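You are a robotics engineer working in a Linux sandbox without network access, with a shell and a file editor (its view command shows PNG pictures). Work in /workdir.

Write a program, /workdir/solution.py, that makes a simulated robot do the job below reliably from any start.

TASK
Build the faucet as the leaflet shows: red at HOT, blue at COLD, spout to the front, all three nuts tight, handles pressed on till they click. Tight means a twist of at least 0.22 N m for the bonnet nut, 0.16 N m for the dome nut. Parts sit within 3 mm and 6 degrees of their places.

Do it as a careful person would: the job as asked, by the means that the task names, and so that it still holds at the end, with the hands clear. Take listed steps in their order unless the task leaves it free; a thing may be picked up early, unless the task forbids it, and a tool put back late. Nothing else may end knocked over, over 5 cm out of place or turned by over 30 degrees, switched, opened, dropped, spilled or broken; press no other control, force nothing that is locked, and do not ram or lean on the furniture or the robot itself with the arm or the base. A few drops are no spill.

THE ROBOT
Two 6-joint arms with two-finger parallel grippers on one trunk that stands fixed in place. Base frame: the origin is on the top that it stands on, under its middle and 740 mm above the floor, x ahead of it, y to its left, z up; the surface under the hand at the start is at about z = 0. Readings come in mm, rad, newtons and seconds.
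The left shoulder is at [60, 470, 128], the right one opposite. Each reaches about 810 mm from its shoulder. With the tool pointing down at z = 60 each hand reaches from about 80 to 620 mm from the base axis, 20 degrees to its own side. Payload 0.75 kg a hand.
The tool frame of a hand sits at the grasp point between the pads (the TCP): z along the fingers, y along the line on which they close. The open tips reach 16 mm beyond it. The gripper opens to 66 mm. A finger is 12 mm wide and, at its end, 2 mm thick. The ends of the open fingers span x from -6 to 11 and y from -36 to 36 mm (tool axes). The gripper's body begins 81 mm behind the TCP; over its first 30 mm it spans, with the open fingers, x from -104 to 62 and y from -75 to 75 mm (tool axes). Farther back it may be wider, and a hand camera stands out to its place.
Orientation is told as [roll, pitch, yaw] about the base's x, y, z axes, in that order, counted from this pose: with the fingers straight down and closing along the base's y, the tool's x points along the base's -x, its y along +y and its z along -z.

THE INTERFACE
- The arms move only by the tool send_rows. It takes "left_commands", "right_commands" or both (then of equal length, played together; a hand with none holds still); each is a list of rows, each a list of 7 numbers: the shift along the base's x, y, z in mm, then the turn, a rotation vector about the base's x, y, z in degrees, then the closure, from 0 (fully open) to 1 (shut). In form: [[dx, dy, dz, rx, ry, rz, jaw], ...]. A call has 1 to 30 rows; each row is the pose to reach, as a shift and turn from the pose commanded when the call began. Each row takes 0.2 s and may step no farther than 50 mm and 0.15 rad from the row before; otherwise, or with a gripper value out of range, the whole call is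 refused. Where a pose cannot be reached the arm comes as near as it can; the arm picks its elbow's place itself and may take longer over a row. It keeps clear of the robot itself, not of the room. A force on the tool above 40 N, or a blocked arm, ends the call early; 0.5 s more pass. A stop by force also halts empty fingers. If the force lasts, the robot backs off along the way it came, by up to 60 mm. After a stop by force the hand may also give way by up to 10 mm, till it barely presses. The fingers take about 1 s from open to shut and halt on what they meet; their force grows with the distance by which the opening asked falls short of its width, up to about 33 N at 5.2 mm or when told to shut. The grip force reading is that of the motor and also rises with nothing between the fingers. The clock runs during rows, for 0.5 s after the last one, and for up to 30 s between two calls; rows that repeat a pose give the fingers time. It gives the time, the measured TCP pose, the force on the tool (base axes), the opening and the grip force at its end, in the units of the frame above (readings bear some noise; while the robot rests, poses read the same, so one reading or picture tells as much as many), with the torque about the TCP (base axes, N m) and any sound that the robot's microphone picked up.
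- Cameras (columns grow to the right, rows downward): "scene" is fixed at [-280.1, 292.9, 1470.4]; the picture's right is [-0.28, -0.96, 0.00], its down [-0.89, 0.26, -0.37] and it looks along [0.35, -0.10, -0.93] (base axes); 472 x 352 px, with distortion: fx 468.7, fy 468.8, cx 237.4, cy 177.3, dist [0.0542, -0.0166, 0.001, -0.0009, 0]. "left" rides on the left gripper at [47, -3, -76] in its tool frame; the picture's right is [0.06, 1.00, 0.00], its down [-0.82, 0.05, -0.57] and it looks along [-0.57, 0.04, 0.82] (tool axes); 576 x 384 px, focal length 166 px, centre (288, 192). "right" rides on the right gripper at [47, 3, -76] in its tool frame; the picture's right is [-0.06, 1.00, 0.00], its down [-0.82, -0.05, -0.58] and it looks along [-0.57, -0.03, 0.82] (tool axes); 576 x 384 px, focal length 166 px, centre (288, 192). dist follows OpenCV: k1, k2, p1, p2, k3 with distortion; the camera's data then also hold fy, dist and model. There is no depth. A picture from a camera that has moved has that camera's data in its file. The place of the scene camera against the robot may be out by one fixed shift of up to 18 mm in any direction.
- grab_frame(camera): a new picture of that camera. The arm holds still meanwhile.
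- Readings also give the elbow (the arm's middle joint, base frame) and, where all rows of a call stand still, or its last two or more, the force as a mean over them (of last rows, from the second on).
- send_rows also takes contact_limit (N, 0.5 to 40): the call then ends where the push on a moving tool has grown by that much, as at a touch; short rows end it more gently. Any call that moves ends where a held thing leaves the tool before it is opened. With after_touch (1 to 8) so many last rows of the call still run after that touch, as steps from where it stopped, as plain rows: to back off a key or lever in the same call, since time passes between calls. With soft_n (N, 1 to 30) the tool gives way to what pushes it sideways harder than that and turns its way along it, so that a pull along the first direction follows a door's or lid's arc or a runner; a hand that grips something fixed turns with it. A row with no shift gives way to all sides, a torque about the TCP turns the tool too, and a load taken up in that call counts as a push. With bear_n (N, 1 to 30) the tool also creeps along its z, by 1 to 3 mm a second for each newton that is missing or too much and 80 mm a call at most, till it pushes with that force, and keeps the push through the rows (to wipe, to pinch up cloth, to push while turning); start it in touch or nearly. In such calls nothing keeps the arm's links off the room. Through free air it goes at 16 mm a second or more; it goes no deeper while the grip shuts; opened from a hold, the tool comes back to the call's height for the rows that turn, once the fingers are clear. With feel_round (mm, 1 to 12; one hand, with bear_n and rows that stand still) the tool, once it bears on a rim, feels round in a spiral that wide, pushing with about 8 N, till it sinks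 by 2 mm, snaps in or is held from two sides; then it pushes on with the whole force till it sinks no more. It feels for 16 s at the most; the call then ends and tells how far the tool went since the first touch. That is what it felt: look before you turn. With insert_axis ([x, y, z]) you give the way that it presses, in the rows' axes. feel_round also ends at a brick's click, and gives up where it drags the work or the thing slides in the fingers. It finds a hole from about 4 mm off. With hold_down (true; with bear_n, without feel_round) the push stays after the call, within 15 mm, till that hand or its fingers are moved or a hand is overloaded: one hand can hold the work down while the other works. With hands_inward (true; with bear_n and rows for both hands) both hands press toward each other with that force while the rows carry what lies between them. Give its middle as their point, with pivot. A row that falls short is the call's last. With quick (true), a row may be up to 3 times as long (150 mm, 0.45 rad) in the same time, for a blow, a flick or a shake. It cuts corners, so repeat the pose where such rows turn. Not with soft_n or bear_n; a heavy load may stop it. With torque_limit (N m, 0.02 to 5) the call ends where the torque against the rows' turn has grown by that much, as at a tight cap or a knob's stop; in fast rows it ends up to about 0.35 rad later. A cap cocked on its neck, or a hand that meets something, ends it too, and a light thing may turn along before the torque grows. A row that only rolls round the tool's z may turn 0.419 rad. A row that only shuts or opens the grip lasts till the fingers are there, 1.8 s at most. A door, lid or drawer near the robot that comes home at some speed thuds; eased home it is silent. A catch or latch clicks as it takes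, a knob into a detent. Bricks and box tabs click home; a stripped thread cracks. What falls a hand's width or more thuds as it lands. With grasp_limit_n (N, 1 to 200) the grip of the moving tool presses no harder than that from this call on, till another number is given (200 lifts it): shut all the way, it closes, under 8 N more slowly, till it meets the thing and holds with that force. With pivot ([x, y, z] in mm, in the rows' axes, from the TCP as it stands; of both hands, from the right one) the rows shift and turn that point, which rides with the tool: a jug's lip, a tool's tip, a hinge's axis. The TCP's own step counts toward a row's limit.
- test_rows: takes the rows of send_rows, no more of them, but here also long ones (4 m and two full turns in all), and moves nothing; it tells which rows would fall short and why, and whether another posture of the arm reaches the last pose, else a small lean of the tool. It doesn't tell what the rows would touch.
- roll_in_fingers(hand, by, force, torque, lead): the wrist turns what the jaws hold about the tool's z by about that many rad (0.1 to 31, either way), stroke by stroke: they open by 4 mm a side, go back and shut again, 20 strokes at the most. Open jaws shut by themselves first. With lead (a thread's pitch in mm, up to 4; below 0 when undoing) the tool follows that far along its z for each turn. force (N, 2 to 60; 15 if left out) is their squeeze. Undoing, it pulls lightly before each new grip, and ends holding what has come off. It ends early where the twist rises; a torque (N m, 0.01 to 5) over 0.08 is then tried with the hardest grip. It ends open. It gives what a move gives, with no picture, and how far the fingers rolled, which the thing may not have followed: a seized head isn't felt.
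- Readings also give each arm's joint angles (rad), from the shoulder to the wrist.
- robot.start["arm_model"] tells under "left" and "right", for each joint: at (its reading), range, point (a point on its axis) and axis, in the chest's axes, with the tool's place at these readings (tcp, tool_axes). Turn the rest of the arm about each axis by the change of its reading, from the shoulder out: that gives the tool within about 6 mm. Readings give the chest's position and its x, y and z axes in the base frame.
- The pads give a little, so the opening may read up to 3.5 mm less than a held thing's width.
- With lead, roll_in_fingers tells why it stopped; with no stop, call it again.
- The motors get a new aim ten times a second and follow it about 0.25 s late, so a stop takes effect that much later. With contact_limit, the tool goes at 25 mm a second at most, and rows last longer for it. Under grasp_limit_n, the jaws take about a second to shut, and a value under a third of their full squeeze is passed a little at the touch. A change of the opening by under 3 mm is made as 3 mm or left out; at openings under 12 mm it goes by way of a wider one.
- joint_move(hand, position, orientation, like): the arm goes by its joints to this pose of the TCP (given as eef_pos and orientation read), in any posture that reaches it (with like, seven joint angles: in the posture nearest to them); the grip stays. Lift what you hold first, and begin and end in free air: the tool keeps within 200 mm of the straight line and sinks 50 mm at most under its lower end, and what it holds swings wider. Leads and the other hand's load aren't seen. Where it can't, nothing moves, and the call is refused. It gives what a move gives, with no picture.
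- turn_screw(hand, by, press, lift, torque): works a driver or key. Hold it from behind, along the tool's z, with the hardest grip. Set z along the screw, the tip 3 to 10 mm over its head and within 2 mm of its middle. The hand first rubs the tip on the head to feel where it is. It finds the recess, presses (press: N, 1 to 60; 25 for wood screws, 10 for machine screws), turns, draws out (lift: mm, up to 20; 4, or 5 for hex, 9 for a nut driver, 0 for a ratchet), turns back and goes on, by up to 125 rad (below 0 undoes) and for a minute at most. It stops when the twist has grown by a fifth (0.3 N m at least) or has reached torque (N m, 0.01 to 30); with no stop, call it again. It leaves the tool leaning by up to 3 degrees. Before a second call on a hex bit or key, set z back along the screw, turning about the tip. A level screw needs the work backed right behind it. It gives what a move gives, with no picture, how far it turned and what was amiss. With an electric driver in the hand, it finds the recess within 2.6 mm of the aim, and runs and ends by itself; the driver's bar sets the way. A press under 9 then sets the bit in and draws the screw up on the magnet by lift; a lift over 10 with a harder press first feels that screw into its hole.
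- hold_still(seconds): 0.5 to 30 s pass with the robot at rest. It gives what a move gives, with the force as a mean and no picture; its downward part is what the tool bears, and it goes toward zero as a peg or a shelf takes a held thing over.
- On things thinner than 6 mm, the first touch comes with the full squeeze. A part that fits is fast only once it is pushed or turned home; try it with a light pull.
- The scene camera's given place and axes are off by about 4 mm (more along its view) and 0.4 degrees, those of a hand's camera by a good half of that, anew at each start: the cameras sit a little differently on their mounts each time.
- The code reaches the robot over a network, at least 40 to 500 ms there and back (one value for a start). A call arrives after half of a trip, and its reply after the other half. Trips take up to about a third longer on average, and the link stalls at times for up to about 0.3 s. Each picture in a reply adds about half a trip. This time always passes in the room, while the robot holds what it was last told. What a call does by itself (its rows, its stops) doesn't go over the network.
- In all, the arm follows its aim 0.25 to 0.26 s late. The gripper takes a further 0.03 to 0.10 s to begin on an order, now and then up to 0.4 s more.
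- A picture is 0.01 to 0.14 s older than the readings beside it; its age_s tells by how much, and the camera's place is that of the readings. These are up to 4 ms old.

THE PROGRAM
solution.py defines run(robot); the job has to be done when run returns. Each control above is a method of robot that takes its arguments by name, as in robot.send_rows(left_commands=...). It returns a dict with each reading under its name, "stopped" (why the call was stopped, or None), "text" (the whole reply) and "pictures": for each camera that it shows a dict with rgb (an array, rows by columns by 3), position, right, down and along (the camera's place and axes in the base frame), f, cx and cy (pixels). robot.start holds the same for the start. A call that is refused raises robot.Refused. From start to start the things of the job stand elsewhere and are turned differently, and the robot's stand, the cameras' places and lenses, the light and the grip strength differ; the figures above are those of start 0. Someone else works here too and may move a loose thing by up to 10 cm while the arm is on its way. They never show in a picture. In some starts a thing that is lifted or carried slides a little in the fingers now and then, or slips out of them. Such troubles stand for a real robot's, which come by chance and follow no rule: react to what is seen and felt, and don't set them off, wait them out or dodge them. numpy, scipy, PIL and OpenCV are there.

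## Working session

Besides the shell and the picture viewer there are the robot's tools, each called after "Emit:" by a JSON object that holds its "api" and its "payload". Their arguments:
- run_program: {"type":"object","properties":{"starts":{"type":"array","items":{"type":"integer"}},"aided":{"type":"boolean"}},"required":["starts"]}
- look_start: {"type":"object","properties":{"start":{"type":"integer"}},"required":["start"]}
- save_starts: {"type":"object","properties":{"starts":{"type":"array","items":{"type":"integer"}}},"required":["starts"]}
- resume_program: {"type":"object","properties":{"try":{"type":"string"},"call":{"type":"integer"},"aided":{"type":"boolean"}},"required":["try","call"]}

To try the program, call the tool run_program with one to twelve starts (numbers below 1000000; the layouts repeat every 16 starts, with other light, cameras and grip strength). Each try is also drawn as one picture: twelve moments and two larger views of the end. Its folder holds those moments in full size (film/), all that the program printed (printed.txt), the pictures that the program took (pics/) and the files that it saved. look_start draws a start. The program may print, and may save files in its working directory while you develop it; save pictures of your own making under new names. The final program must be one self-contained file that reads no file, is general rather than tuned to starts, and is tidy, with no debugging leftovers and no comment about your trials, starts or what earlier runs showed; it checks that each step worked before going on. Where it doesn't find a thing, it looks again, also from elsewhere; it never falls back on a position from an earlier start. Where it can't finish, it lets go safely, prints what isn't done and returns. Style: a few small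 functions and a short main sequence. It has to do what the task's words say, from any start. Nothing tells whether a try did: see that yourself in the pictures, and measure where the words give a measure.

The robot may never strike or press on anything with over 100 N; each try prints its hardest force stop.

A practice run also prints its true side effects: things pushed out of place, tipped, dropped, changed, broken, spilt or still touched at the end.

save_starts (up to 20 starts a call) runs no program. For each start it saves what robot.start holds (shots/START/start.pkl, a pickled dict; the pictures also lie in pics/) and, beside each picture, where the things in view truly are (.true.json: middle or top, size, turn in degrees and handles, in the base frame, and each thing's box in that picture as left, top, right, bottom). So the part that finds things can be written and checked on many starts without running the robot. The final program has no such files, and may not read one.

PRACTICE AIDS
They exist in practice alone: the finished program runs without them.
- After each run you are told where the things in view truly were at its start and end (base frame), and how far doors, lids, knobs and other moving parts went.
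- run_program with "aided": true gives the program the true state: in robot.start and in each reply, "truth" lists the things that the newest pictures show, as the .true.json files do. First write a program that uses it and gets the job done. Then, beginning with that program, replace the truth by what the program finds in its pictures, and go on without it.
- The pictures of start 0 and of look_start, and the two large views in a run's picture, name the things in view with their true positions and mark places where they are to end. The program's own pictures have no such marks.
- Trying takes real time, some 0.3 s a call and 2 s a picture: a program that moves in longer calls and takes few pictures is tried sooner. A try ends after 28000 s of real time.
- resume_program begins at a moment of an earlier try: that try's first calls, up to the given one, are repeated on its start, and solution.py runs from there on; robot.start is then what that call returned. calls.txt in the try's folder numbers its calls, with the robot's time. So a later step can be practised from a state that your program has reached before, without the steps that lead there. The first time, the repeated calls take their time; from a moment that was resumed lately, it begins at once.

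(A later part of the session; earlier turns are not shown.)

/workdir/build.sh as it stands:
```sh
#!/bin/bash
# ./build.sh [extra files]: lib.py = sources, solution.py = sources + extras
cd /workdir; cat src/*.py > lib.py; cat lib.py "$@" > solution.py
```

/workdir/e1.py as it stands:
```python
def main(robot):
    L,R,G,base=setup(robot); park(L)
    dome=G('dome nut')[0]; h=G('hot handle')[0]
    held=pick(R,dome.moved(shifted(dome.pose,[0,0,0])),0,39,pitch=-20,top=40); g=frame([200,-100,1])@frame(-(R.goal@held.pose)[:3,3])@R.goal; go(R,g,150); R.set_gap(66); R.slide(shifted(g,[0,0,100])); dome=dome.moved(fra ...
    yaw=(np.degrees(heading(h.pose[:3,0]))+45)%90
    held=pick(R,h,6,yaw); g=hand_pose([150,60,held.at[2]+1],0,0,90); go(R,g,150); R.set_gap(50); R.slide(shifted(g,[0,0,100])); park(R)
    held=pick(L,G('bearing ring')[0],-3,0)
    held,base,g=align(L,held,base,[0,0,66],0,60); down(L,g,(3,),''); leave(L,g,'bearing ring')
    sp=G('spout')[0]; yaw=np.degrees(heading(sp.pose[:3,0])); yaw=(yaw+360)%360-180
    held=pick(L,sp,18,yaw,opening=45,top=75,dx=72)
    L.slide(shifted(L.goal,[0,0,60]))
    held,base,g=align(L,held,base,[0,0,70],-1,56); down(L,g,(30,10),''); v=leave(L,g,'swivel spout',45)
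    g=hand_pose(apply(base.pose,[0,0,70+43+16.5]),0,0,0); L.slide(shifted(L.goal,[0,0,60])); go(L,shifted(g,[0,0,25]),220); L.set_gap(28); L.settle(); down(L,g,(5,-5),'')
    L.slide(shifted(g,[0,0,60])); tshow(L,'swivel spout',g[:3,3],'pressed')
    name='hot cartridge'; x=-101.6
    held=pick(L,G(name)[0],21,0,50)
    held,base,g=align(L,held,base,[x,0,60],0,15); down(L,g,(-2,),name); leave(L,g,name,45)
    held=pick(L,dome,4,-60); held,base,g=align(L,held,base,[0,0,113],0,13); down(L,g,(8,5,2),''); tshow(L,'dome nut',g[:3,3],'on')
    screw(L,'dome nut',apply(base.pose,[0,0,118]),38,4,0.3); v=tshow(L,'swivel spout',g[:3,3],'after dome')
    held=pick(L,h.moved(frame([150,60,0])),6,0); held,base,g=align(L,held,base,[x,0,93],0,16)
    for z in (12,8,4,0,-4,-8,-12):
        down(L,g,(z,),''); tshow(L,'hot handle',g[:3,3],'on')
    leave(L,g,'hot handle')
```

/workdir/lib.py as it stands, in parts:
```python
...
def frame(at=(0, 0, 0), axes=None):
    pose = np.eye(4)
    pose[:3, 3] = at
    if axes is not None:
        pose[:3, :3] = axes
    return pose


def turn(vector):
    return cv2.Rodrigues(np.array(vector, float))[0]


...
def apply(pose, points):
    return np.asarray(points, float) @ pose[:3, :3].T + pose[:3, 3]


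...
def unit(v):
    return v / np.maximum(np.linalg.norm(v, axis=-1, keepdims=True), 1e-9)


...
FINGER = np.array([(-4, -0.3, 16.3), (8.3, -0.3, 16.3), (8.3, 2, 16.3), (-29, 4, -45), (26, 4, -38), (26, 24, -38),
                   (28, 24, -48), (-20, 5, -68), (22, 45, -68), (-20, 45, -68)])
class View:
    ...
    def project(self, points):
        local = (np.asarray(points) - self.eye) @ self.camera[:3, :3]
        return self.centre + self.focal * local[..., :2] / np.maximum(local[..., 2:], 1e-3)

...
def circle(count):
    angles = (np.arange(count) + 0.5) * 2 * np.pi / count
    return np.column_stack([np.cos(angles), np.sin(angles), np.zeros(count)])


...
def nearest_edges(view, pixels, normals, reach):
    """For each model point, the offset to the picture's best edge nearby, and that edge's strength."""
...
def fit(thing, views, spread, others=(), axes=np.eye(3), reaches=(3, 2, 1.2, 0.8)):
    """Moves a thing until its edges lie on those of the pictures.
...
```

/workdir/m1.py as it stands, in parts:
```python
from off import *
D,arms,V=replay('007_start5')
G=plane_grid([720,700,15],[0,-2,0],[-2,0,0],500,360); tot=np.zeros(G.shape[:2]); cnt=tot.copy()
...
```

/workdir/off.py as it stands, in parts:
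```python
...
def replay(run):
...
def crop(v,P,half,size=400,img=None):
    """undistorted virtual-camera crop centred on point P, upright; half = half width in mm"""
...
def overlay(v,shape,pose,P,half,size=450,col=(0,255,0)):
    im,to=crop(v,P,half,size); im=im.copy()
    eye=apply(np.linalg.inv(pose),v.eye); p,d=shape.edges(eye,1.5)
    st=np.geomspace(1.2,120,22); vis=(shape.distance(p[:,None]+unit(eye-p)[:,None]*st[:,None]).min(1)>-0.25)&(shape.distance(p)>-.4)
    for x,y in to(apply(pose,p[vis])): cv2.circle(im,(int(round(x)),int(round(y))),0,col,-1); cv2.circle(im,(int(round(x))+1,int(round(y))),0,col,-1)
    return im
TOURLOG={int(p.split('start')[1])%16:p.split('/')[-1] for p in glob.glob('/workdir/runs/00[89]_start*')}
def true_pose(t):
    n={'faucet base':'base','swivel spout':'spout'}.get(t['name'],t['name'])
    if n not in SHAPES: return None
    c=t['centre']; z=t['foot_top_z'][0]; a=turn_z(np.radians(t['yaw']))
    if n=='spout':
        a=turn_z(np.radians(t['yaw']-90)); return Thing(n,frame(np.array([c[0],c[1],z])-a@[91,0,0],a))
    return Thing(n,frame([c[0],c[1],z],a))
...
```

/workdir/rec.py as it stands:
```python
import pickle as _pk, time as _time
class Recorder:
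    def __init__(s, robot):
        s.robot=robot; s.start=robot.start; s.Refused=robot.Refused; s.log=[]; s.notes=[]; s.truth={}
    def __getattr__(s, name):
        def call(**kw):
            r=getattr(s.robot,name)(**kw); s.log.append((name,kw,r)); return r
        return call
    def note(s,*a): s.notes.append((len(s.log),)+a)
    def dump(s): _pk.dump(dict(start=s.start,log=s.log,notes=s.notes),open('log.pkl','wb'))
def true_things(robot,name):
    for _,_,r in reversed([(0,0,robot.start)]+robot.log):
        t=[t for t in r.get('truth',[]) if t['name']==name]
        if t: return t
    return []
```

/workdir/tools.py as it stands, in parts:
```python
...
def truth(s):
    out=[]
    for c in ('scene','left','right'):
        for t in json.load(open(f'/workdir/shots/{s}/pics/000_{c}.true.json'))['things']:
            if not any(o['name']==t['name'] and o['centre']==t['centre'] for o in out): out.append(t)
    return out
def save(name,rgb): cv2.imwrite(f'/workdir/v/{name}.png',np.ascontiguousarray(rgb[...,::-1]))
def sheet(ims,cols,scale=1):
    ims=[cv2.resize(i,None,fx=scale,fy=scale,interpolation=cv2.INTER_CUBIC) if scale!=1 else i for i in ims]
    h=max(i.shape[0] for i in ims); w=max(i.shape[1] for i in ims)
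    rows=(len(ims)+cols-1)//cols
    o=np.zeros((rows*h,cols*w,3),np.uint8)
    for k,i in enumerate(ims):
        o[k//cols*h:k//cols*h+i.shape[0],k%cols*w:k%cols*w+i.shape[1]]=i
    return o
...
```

View /workdir/v/a.png

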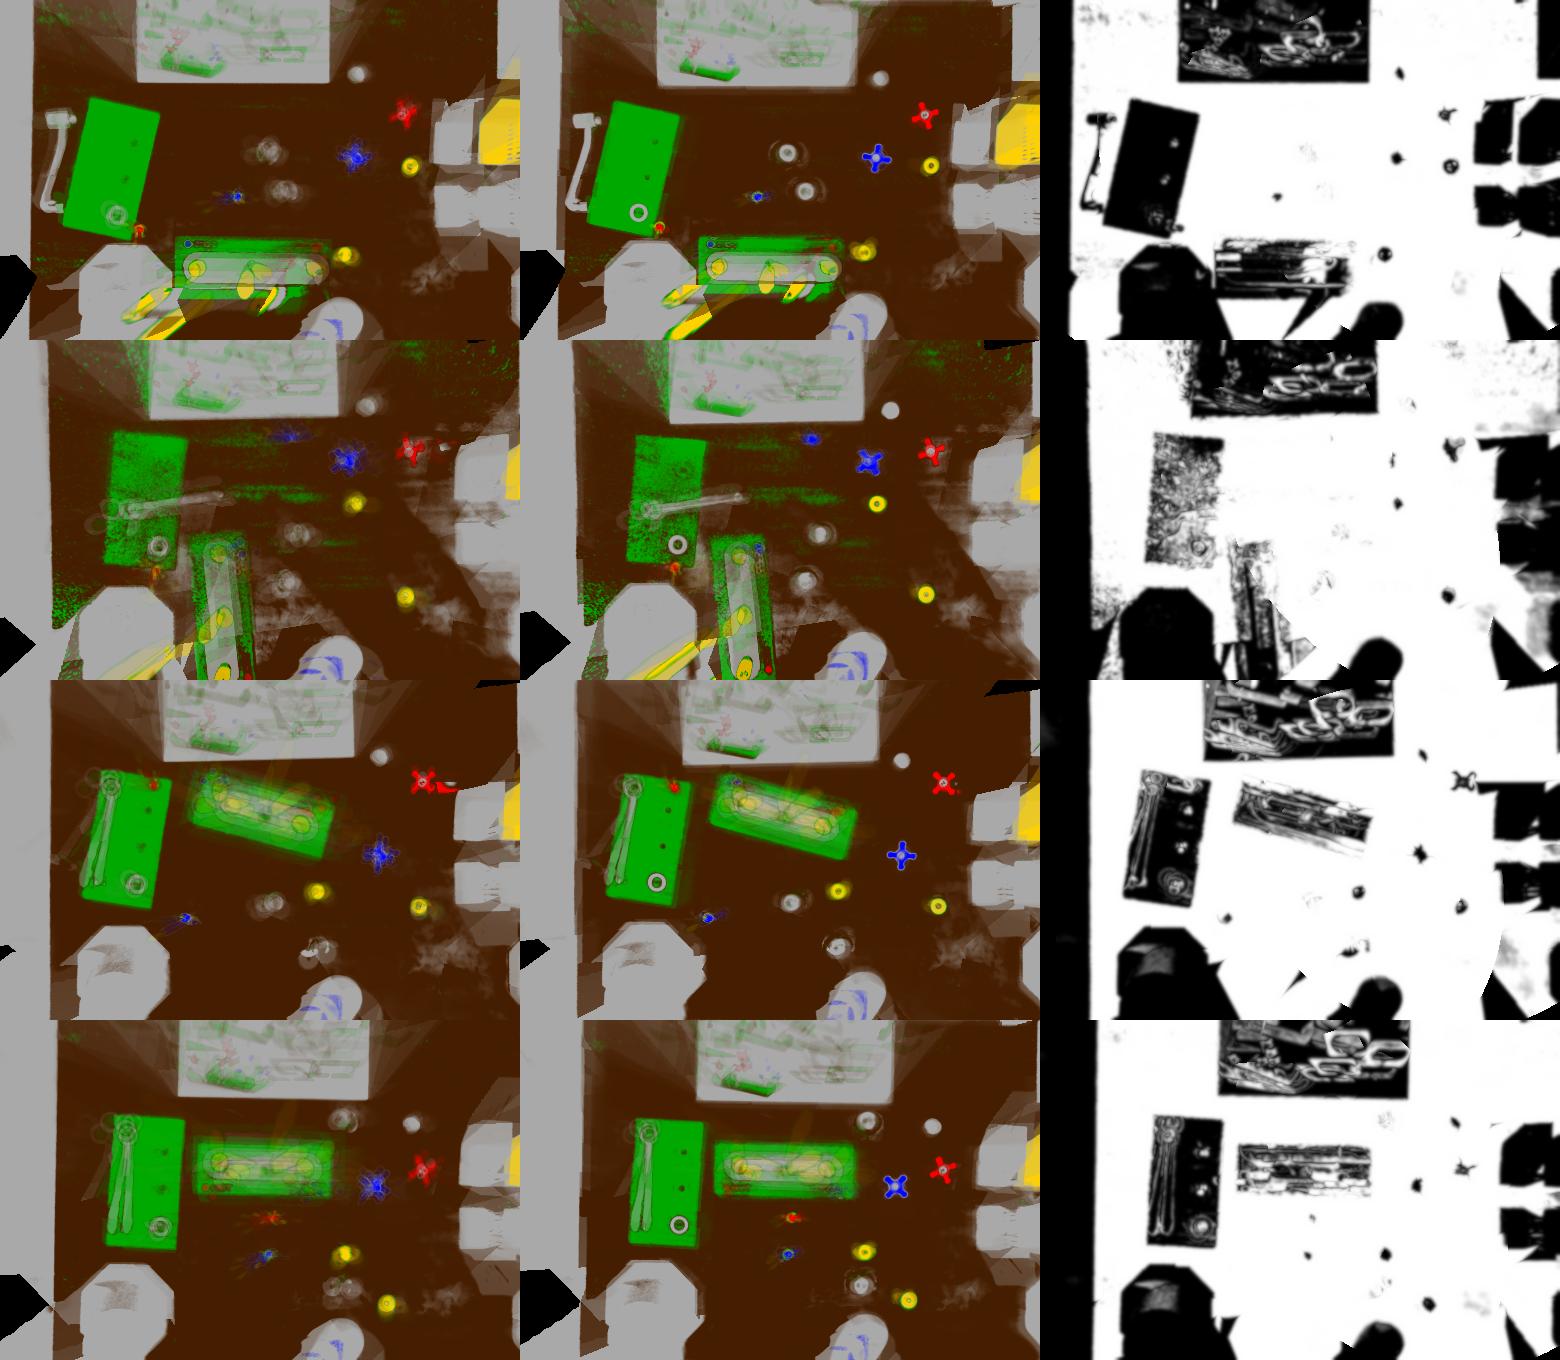

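```bash
cd /workdir && ./build.sh rec.py exp.py e1.py && cat > /tmp/b.py <<'E'
from off import *
D,arms,views=replay('007_start5')
print([(i,v.tag) for i,v in enumerate(views) if v.tag])
T=[true_pose(t) for t in truth(5)]; T=[t for t in T if t]
ims=[]
for name,tag,half in (('dome nut','dome',32),('hot handle','handle',40)):
    th=[t for t in T if t.name==name][0]
    vs=[v for v in views if v.tag.startswith(tag)]
    if name!='dome nut': th=min([t for t in T if 'handle' in t.name],key=lambda t:np.linalg.norm(t.at-vs[0].tool[:3,3]))
    th=fit(th,vs,[4,4,2,0,0,0.1]); print(th.at)
    for v in vs[:3]:
        ims.append(overlay(v,th.shape,th.pose,th.middle,half,380))
save('a',sheet(ims,3))
E
./py /tmp/b.py
```

```text
[(14, 'finger'), (15, 'finger'), (16, 'finger'), (17, 'finger'), (18, 'finger'), (19, 'pose'), (20, 'grip'), (21, 'grip'), (22, 'pose'), (23, 'grip'), (24, 'grip'), (25, 'seat'), (26, 'seat'), (27, 'seat'), (28, 'seat'), (29, 'post'), (30, 'post'), (31, 'post'), (32, 'post'), (33, 'seat'), (34, 'seat'), (35, 'seat'), (36, 'seat'), (37, 'cartridge'), (38, 'cartridge'), (39, 'cartridge'), (40, 'cartridge'), (41, 'bell'), (42, 'bell'), (43, 'bell'), (44, 'bell'), (45, 'ring'), (46, 'ring'), (47, 'ring'), (48, 'spout'), (49, 'spout'), (50, 'spout'), (51, 'spout'), (52, 'spout'), (53, 'spout'), (54, 'nut'), (55, 'nut'), (56, 'nut'), (57, 'nut'), (58, 'handle'), (59, 'handle'), (60, 'handle'), (61, 'handle'), (62, 'dome'), (63, 'dome')]
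[542.7 -76.9  -2.8]
[340.3 -92.2  -0.7]
```

View /workdir/v/a.png

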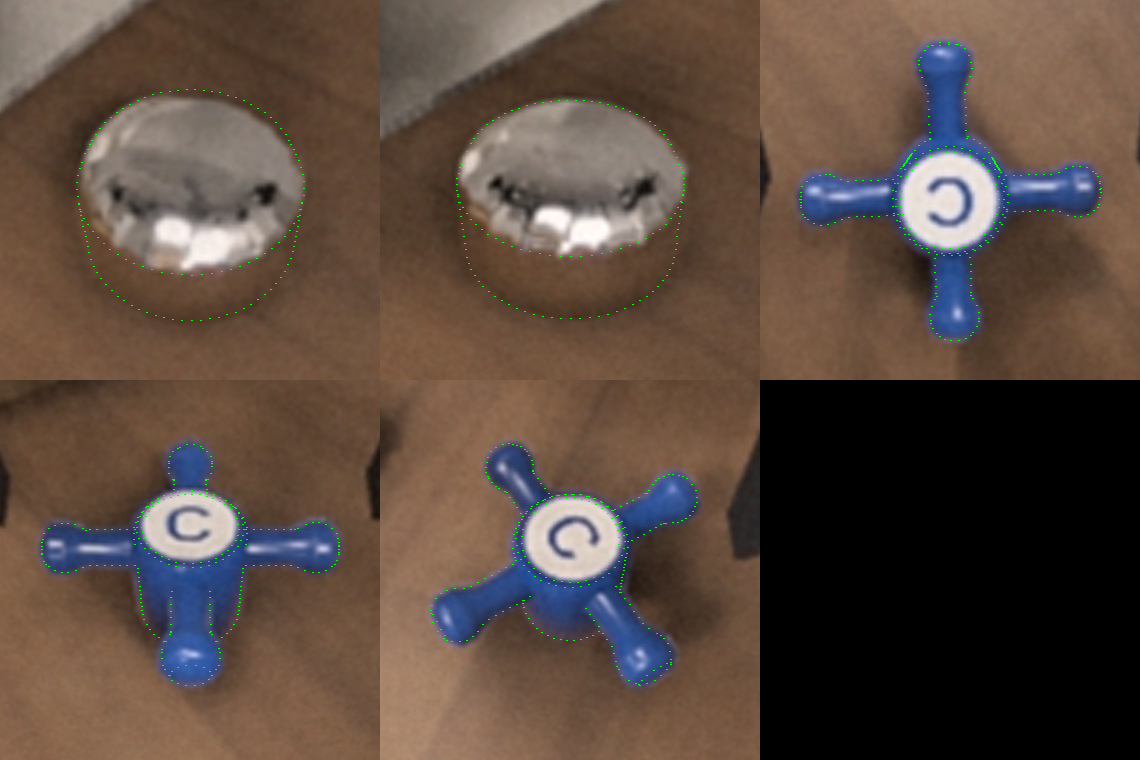

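```bash
cd /workdir && cat > /tmp/b.py <<'E'
from off import *
D,arms,views=replay('016_start5')
print([(i,v.tag) for i,v in enumerate(views) if 'dome' in v.tag])
print([(t['name'],t['size']) for t in truth(5) if true_pose(t)])
ims=[]
for v in views:
    if 'dome' in v.tag or v.tag=='on':
        t=[t for t in v.truth if t['name']=='dome nut']
        if t and len(ims)<8:
            th=true_pose(t[0]); print(v.tag,t[0]['centre'],t[0]['tilt'])
            ims.append(overlay(v,th.shape,th.pose,th.middle,34,300))
save('a',sheet(ims,4))
E
./py /tmp/b.py
```

```text
[(18, 'pre dome nut'), (33, 'pre dome nut'), (34, 'over dome nut'), (35, 'over dome nut'), (45, 'after dome')]
[('faucet base', [300.0, 110.0, 126.0]), ('hot cartridge', [22.0, 22.0, 48.0]), ('bell cover', [51.0, 51.0, 28.0]), ('cold cartridge', [22.0, 22.0, 48.0]), ('bell cover', [51.0, 51.0, 28.0]), ('bearing ring', [39.0, 39.0, 4.0]), ('swivel spout', [39.0, 221.0, 91.0]), ('bonnet nut', [34.0, 34.0, 16.0]), ('hot handle', [60.0, 60.0, 26.0]), ('bonnet nut', [34.0, 34.0, 16.0]), ('cold handle', [60.0, 60.0, 26.0]), ('dome nut', [39.0, 39.0, 22.0])]
pre dome nut [539.0, -80.0, 11.0] 0
pre dome nut [194.0, -101.0, 11.0] 0
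over dome nut [352.0, 147.0, 170.0] 1
over dome nut [352.0, 148.0, 147.0] 3
on [352.0, 147.0, 137.0] 0
after dome [260.0, 6.0, 11.0] 180
on [260.0, 6.0, 11.0] 180
on [260.0, 6.0, 11.0] 180
```

View /workdir/v/a.png

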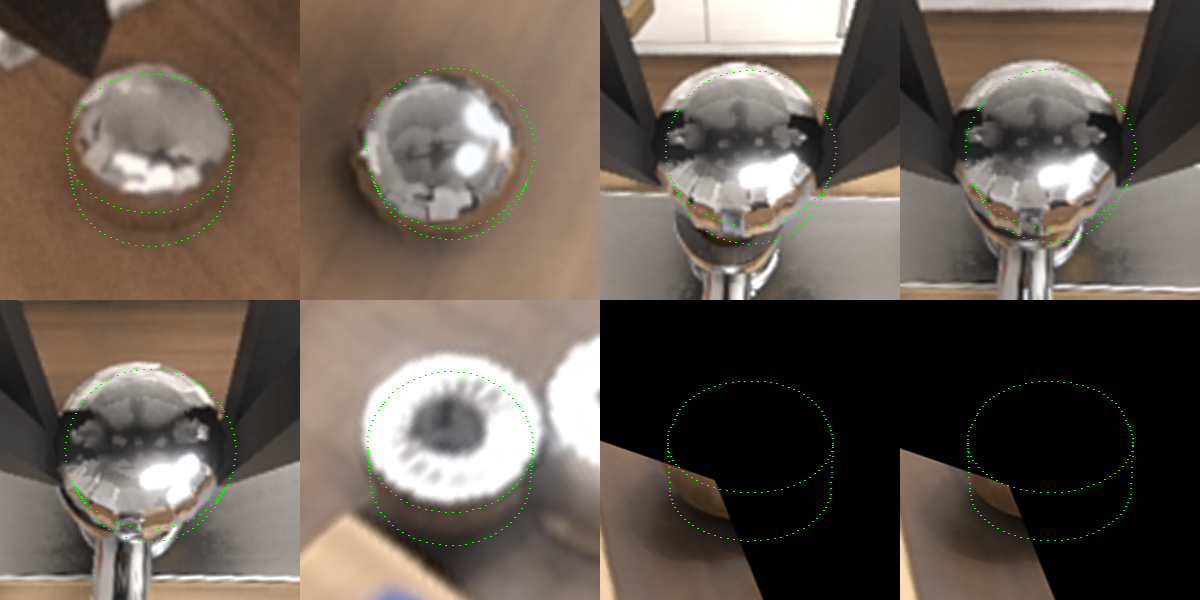

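```bash
cd /workdir && cat > /tmp/b.py <<'E'
from off import *
ims=[]
for s in (0,2,4,6,9,12):
    D,arms,views=replay(TOURLOG[s])
    for side in ('left','right'):
        vs=[v for v in views if v.arm.side==side]
        med=np.median([v.rgb for v in vs],0).astype(np.uint8); v=vs[0]
        print(s,side,np.round(v.arm.errors[6:9],1),np.round(np.degrees(v.arm.errors[[5,9,10,11]]),2),v.arm.mount[:3,3],v.gap)
        for sg in (-1,1):
            im,to=crop(v,apply(v.tool,[3,sg*35,5]),24,200,med); im=cv2.convertScaleAbs(im,alpha=1.8)
            for p in to(apply(v.tool,(FINGER[:3]+[0,v.gap/2,0])*[1,sg,1])): cv2.circle(im,(int(p[0]),int(p[1])),1,(0,255,0),-1)
            ims.append(im)
save('a',sheet(ims,8))
E
./py /tmp/b.py
```

```text
0 left [ 0.6 -0.7 -1. ] [1.8 0.  0.2 0.2] [ 47.   -2.6 -77.2] 65.9
0 right [-0.1  0.2 -2.7] [-3.8 -0.1 -0.1 -0.1] [ 47.2   3.7 -74.7] 65.9
2 left [-2.9 -0.6 -0.2] [-4.1  0.1 -0.1 -0.1] [ 46.7  -2.9 -76.9] 66.0
2 right [-2.4  0.9 -0.1] [-2.4 -0.2  0.  -0. ] [ 46.5   2.6 -75.1] 66.0
4 left [ 4.5 -1.3 -4.4] [-1.6  0.   0.  -0. ] [ 47.3  -2.9 -76.6] 66.0
4 right [ 0.7  1.4 -2.6] [-1.  -0.  -0.1 -0.1] [ 47.6   3.4 -74.9] 66.0
6 left [-1.6  0.3 -0.2] [-1.   0.3  0.  -0. ] [ 46.4  -2.7 -76.9] 66.0
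6 right [ 1.5 -0.4 -7.3] [ 2.3  0.  -0.1  0. ] [ 46.1   2.8 -75.2] 66.0
9 left [-0.9 -1.8  2.4] [-1.1  0.1  0.1  0.1] [ 47.2  -2.4 -76.9] 66.0
9 right [-1.2  0.1 -5.2] [-1.8  0.1 -0.  -0.1] [ 47.1   3.7 -74.9] 66.0
12 left [-1.   0.9 -3.5] [-3.8 -0.2 -0.2 -0.2] [ 47.4  -3.  -76.8] 66.0
12 right [ 1.2 -1.3 -3.5] [-1.1 -0.3 -0.  -0. ] [ 47.1   2.2 -75. ] 66.0
```

View /workdir/v/a.png

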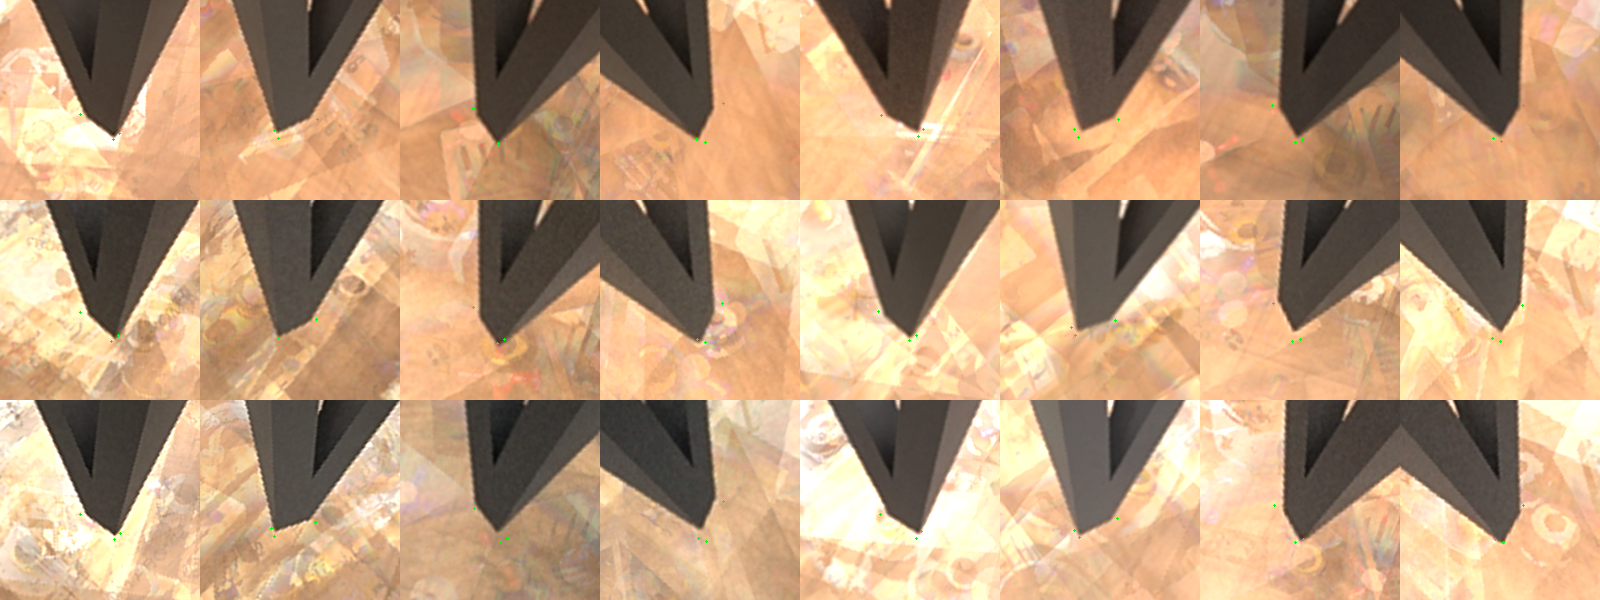

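```bash
cd /workdir && cat > /tmp/b.py <<'E'
from off import *
D,arms,views=replay(TOURLOG[9])
vs=[v for v in views if v.arm.side=='left']
med=np.percentile([v.rgb for v in vs],70,axis=0).astype(np.uint8); v=vs[0]
im=cv2.convertScaleAbs(med,alpha=1.8)[0:260,140:440]
im=cv2.resize(im,None,fx=4,fy=4,interpolation=cv2.INTER_CUBIC)
for sg in (-1,1):
    for p in v.project(apply(v.tool,(FINGER+[0,v.gap/2,0])*[1,sg,1])): cv2.circle(im,(int((p[0]-140)*4+1.5),int(p[1]*4+1.5)),2,(0,255,0),-1)
save('a',im)
E
./py /tmp/b.py
```

```text
(no output)
```

View /workdir/v/a.png

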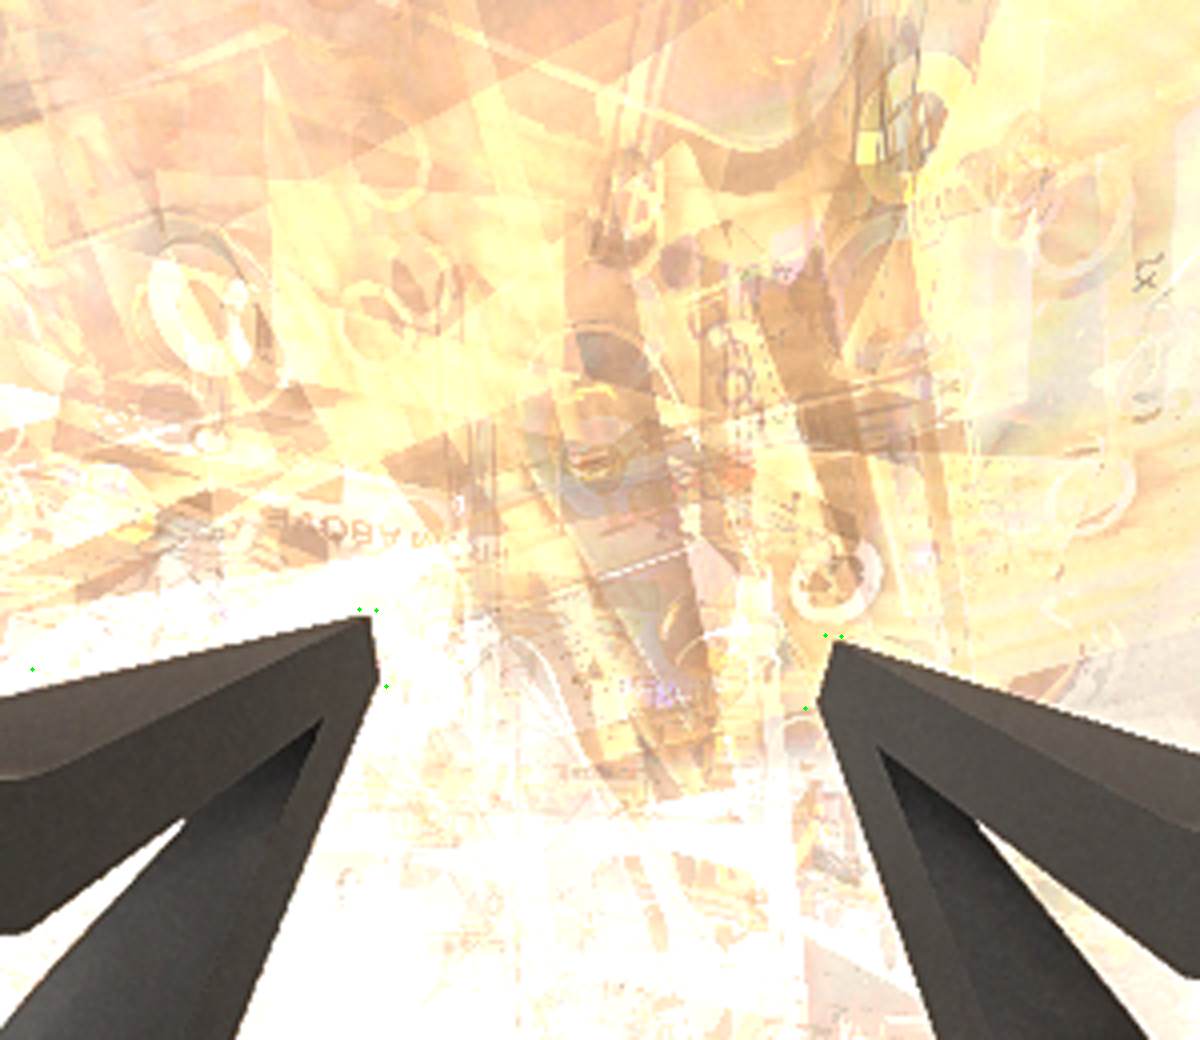

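```bash
cd /workdir && cat > /tmp/c.py <<'E'
from off import *
import copy
from scipy.sparse import lil_matrix
R=[]
for s in range(16):
    D,arms,views=replay(TOURLOG[s])
    for side in ('left','right'):
        vs=[v for v in views if v.arm.side==side]
        v=copy.copy(vs[0]); v.__dict__.pop('logs',None); v.rgb=np.percentile([w.rgb for w in vs],70,axis=0).astype(np.uint8)
        R.append((s,side,v,v.arm.mount.copy(),v.arm.errors.copy()))
def proj(v,M,P):
    l=(P-M[:3,3])@M[:3,:3]; return v.centre+v.focal*l[...,:2]/l[...,2:]
poly=np.array([(22,53,-38),(8,35,16),(-3,33,16),(-24,33,-40)],float)
X=np.zeros((len(R),6)); X[:,:3]=[r[4][6:9] for r in R]
def mount(r,x): return frame(x[:3])@r[3]@frame(axes=turn(x[3:]/1000))
for reach in (5,3,1.5,1):
    obs=[]
    for r,x in zip(R,X):
        v=r[2]; M=mount(r,x); o=[]
        for sg in (-1,1):
            for k in range(3):
                t=np.linspace(0.2,0.8,6) if k==1 else (np.linspace(0.1,0.93,20) if k==0 else np.linspace(0.07,0.9,20))
                a,b=poly[k]*[1,sg,1],poly[k+1]*[1,sg,1]; px=proj(v,M,a+t[:,None]*(b-a)); n=unit(px[-1]-px[0])[::-1]*[1,-1]; n=np.tile(n,(len(t),1))
                m,w=nearest_edges(v,px,n,reach); o.append((sg,k,px+m[:,None]*n,w))
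        obs.append(o)
    def res(z):
        P=z[:12].reshape(4,3); Z=z[12:].reshape(-1,6); out=[(P-poly).ravel()/10,[(P[0,2]+38),(P[3,2]+40)]]
        for r,x,o in zip(R,Z,obs):
            M=mount(r,x)
            for sg,k,px,w in o:
                a,b=proj(r[2],M,P[k:k+2]*[1,sg,1]); n=unit(b-a)[::-1]*[1,-1]; out.append((px-a)@n*w/0.3)
            out.append((x[:3]-r[4][6:9])/[1.5,1.2,3]); out.append(x[3:]/3)
        return np.concatenate(out)
    z0=np.r_[poly.ravel(),X.ravel()]; n=len(res(z0)); per=(n-14)//len(R); S=lil_matrix((n,len(z0))); S[:,:12]=1
    for i in range(len(R)): S[14+i*per:14+(i+1)*per,12+6*i:18+6*i]=1
    sol=least_squares(res,z0,jac_sparsity=S,loss='soft_l1',max_nfev=25,x_scale='jac'); poly=sol.x[:12].reshape(4,3); X=sol.x[12:].reshape(-1,6)
    print(reach,np.round(poly,2).tolist(),np.sqrt(np.mean(res(sol.x)**2)))
for r,x in zip(R,X): print(r[0],r[1][0],'finger',x[:3],x[3:],'calib',r[4][6:9],'abs',r[3][:3,3]+x[:3])
print(X.mean(0),X.std(0),(X[:,:3]-[r[4][6:9] for r in R]).std(0))
E
./py /tmp/c.py
```

```text
5 [[19.88, 56.28, -38.09], [9.04, 33.07, 15.0], [0.17, 34.53, 19.11], [0.99, 24.35, -39.96]] 4.425975933015601
3 [[20.78, 51.89, -37.97], [8.44, 33.46, 15.96], [-2.04, 33.79, 16.83], [-12.98, 34.02, -39.63]] 2.584860270368732
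1.5 [[20.2, 53.74, -38.0], [8.76, 33.14, 14.89], [-0.92, 32.81, 14.12], [-18.0, 36.97, -39.98]] 0.66074161224081
1 [[19.72, 55.4, -38.0], [8.55, 33.33, 15.38], [-1.13, 32.95, 14.5], [-19.04, 37.52, -39.99]] 0.4413170195472555
0 l finger [ 0.5 -1.  -0.7] [0.5 1.4 3.4] calib [ 0.6 -0.7 -1. ] abs [ 47.5  -3.5 -77.9]
0 r finger [-0.2 -1.1 -2.9] [-2.5 -2.  -0.8] calib [-0.1  0.2 -2.7] abs [ 47.1   2.6 -77.5]
1 l finger [-4.1 -1.9  3. ] [ 1.1 -0.5  0.6] calib [-4.7 -1.9  2.8] abs [ 42.8  -4.9 -73.8]
1 r finger [ 0.5 -0.9 -1. ] [ 1.2  1.3 -2.3] calib [-0.3 -2.  -0.2] abs [ 47.1   1.  -76.3]
2 l finger [-2.3 -0.5  0.7] [ 3.4 -1.7 -4.7] calib [-2.9 -0.6 -0.2] abs [ 44.5  -3.4 -76.1]
2 r finger [-1.8  1.1  0.4] [-2.2 -1.3 -1. ] calib [-2.4  0.9 -0.1] abs [ 44.7   3.7 -74.7]
3 l finger [-1.  -0.5  2.8] [-2.6 -4.   4.2] calib [-1.2 -0.2  2.8] abs [ 45.7  -3.  -74.3]
3 r finger [ 0.3  0.  -1. ] [-1.1 -6.1  1.8] calib [-0.1  1.   0.9] abs [ 46.7   3.3 -75.9]
4 l finger [ 4.3 -1.  -4.4] [ 0.3 -0.1 -1.4] calib [ 4.5 -1.3 -4.4] abs [ 51.6  -3.9 -81. ]
4 r finger [-0.   0.6 -3.2] [-2.3 -1.3 -3.4] calib [ 0.7  1.4 -2.6] abs [ 47.5   3.9 -78.1]
5 l finger [ 0.6 -1.6 -0.3] [-0.  -1.   0.8] calib [ 1.2 -1.8 -0. ] abs [ 48.   -4.6 -77.1]
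5 r finger [-3.2 -0.5 -1.9] [-1.8 -0.9 -0. ] calib [-2.4 -0.6 -0.5] abs [ 44.6   2.3 -76.7]
6 l finger [-0.8  0.2 -0. ] [ 1.8  0.9 -4.1] calib [-1.6  0.3 -0.2] abs [ 45.7  -2.6 -76.9]
6 r finger [ 3.4 -0.3 -6.1] [ 0. -1.  1.] calib [ 1.5 -0.4 -7.3] abs [ 49.6   2.4 -81.2]
7 l finger [ 0.3 -1.7  1.9] [ 2.4  1.4 -3.9] calib [ 0.6 -1.2  0.3] abs [ 47.6  -4.5 -75. ]
7 r finger [ 1.1 -1.8  2.2] [ 1.7 -7.4 -2. ] calib [ 1.9 -3.8  2.1] abs [ 48.8   0.6 -72.9]
8 l finger [ 0.2  1.8 -1.3] [3.8 3.  0.1] calib [ 0.3  2.  -2. ] abs [ 47.3  -0.5 -78. ]
8 r finger [-0.6 -1.3 -1.3] [-1.1 -0.6  1.4] calib [-0.9 -1.4  0.8] abs [ 46.3   2.2 -76.6]
9 l finger [-0.8 -1.9  3. ] [-0.2  0.7  1.6] calib [-0.9 -1.8  2.4] abs [ 46.4  -4.3 -73.9]
9 r finger [ 0.3 -0.8 -2.6] [ 0.5 -2.   3. ] calib [-1.2  0.1 -5.2] abs [ 47.4   2.9 -77.6]
10 l finger [-1.6  1.4  3.3] [-1.5  2.4  0.3] calib [-1.8  1.7  2.8] abs [ 45.4  -1.1 -73.6]
10 r finger [-0.3  0.1 -3.6] [-0.7  0.9 -1.3] calib [-0.8  1.  -2.4] abs [ 46.1   3.3 -78.5]
11 l finger [ 2.5  0.7 -3.2] [-0.6  0.6 -1.4] calib [ 2.6  0.1 -4.2] abs [ 49.2  -2.8 -80.1]
11 r finger [ 0.2  0.9 -5.1] [ 0.6 -2.4  3.6] calib [ 0.5  0.7 -5.1] abs [ 47.6   3.  -79.9]
12 l finger [-1.   1.  -3.1] [-3.7 -2.1 -0.8] calib [-1.   0.9 -3.5] abs [ 46.3  -2.1 -79.8]
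12 r finger [ 0.8 -0.7 -3.9] [-3.4 -0.8  0.3] calib [ 1.2 -1.3 -3.5] abs [ 47.9   1.5 -78.9]
13 l finger [-1.   2.4  0.4] [-2.8  1.6  1.1] calib [-0.3  2.3  0.4] abs [ 46.4  -0.7 -76.6]
13 r finger [1.4 1.9 0.3] [ 2.   1.3 -3. ] calib [ 2.3  0.1 -1.2] abs [ 48.9   3.9 -74.4]
14 l finger [-1.2  0.9  3. ] [3.1 5.6 1.2] calib [-0.9  1.2  3.3] abs [ 46.2  -1.9 -73.5]
14 r finger [ 1.4  0.6 -1.7] [ 2.8  0.1 -2.8] calib [ 2.4  1.  -0. ] abs [ 48.9   3.6 -77. ]
15 l finger [-0.9  0.8  2.4] [-1.5 -1.3  3.5] calib [-0.7 -0.1  2.4] abs [ 46.3  -2.5 -74.3]
15 r finger [ 1.2  2.1 -2.6] [ 1.8 -4.8 -0.8] calib [ 1.2  1.4 -0.3] abs [ 48.2   4.3 -77.9]
[-0.1 -0.  -0.8 -0.  -0.6 -0.2] [1.7 1.2 2.6 2.  2.5 2.4] [0.7 0.7 1.1]
```

```bash
cd /workdir
cat > /tmp/b.py <<'E'
from off import *
print([t for t in truth(5) if not true_pose(t)][:12])
D,arms,views=replay(TOURLOG[13])
save('a',sheet([views[i].rgb for i in (0,3,6,8,11,13)],2,1.3))
E
./py /tmp/b.py | cut -c1-1500
```

```text
[{'name': 'small-parts cup', 'centre': [389.0, -380.0, 50.0], 'size': [58.0, 90.0, 100.0], 'yaw': -92.0, 'tilt': 0, 'foot_top_z': [0.0, 100.0], 'box': [316, 285, 365, 330]}, {'name': 'mesh lid', 'centre': [409.0, -473.0, 13.0], 'size': [58.0, 90.0, 26.0], 'yaw': -87.0, 'tilt': 0, 'foot_top_z': [0.0, 26.0], 'box': [345, 320, 389, 357]}, {'name': 'slotted lid', 'centre': [409.0, -563.0, 13.0], 'size': [58.0, 90.0, 26.0], 'yaw': -88.0, 'tilt': 0, 'foot_top_z': [0.0, 26.0], 'box': [391, 353, 401, 357]}, {'name': 'cutlery cup', 'centre': [249.0, -380.0, 50.0], 'size': [58.0, 90.0, 100.0], 'yaw': -88.0, 'tilt': 0, 'foot_top_z': [0.0, 100.0], 'box': [273, 307, 317, 356]}]
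```

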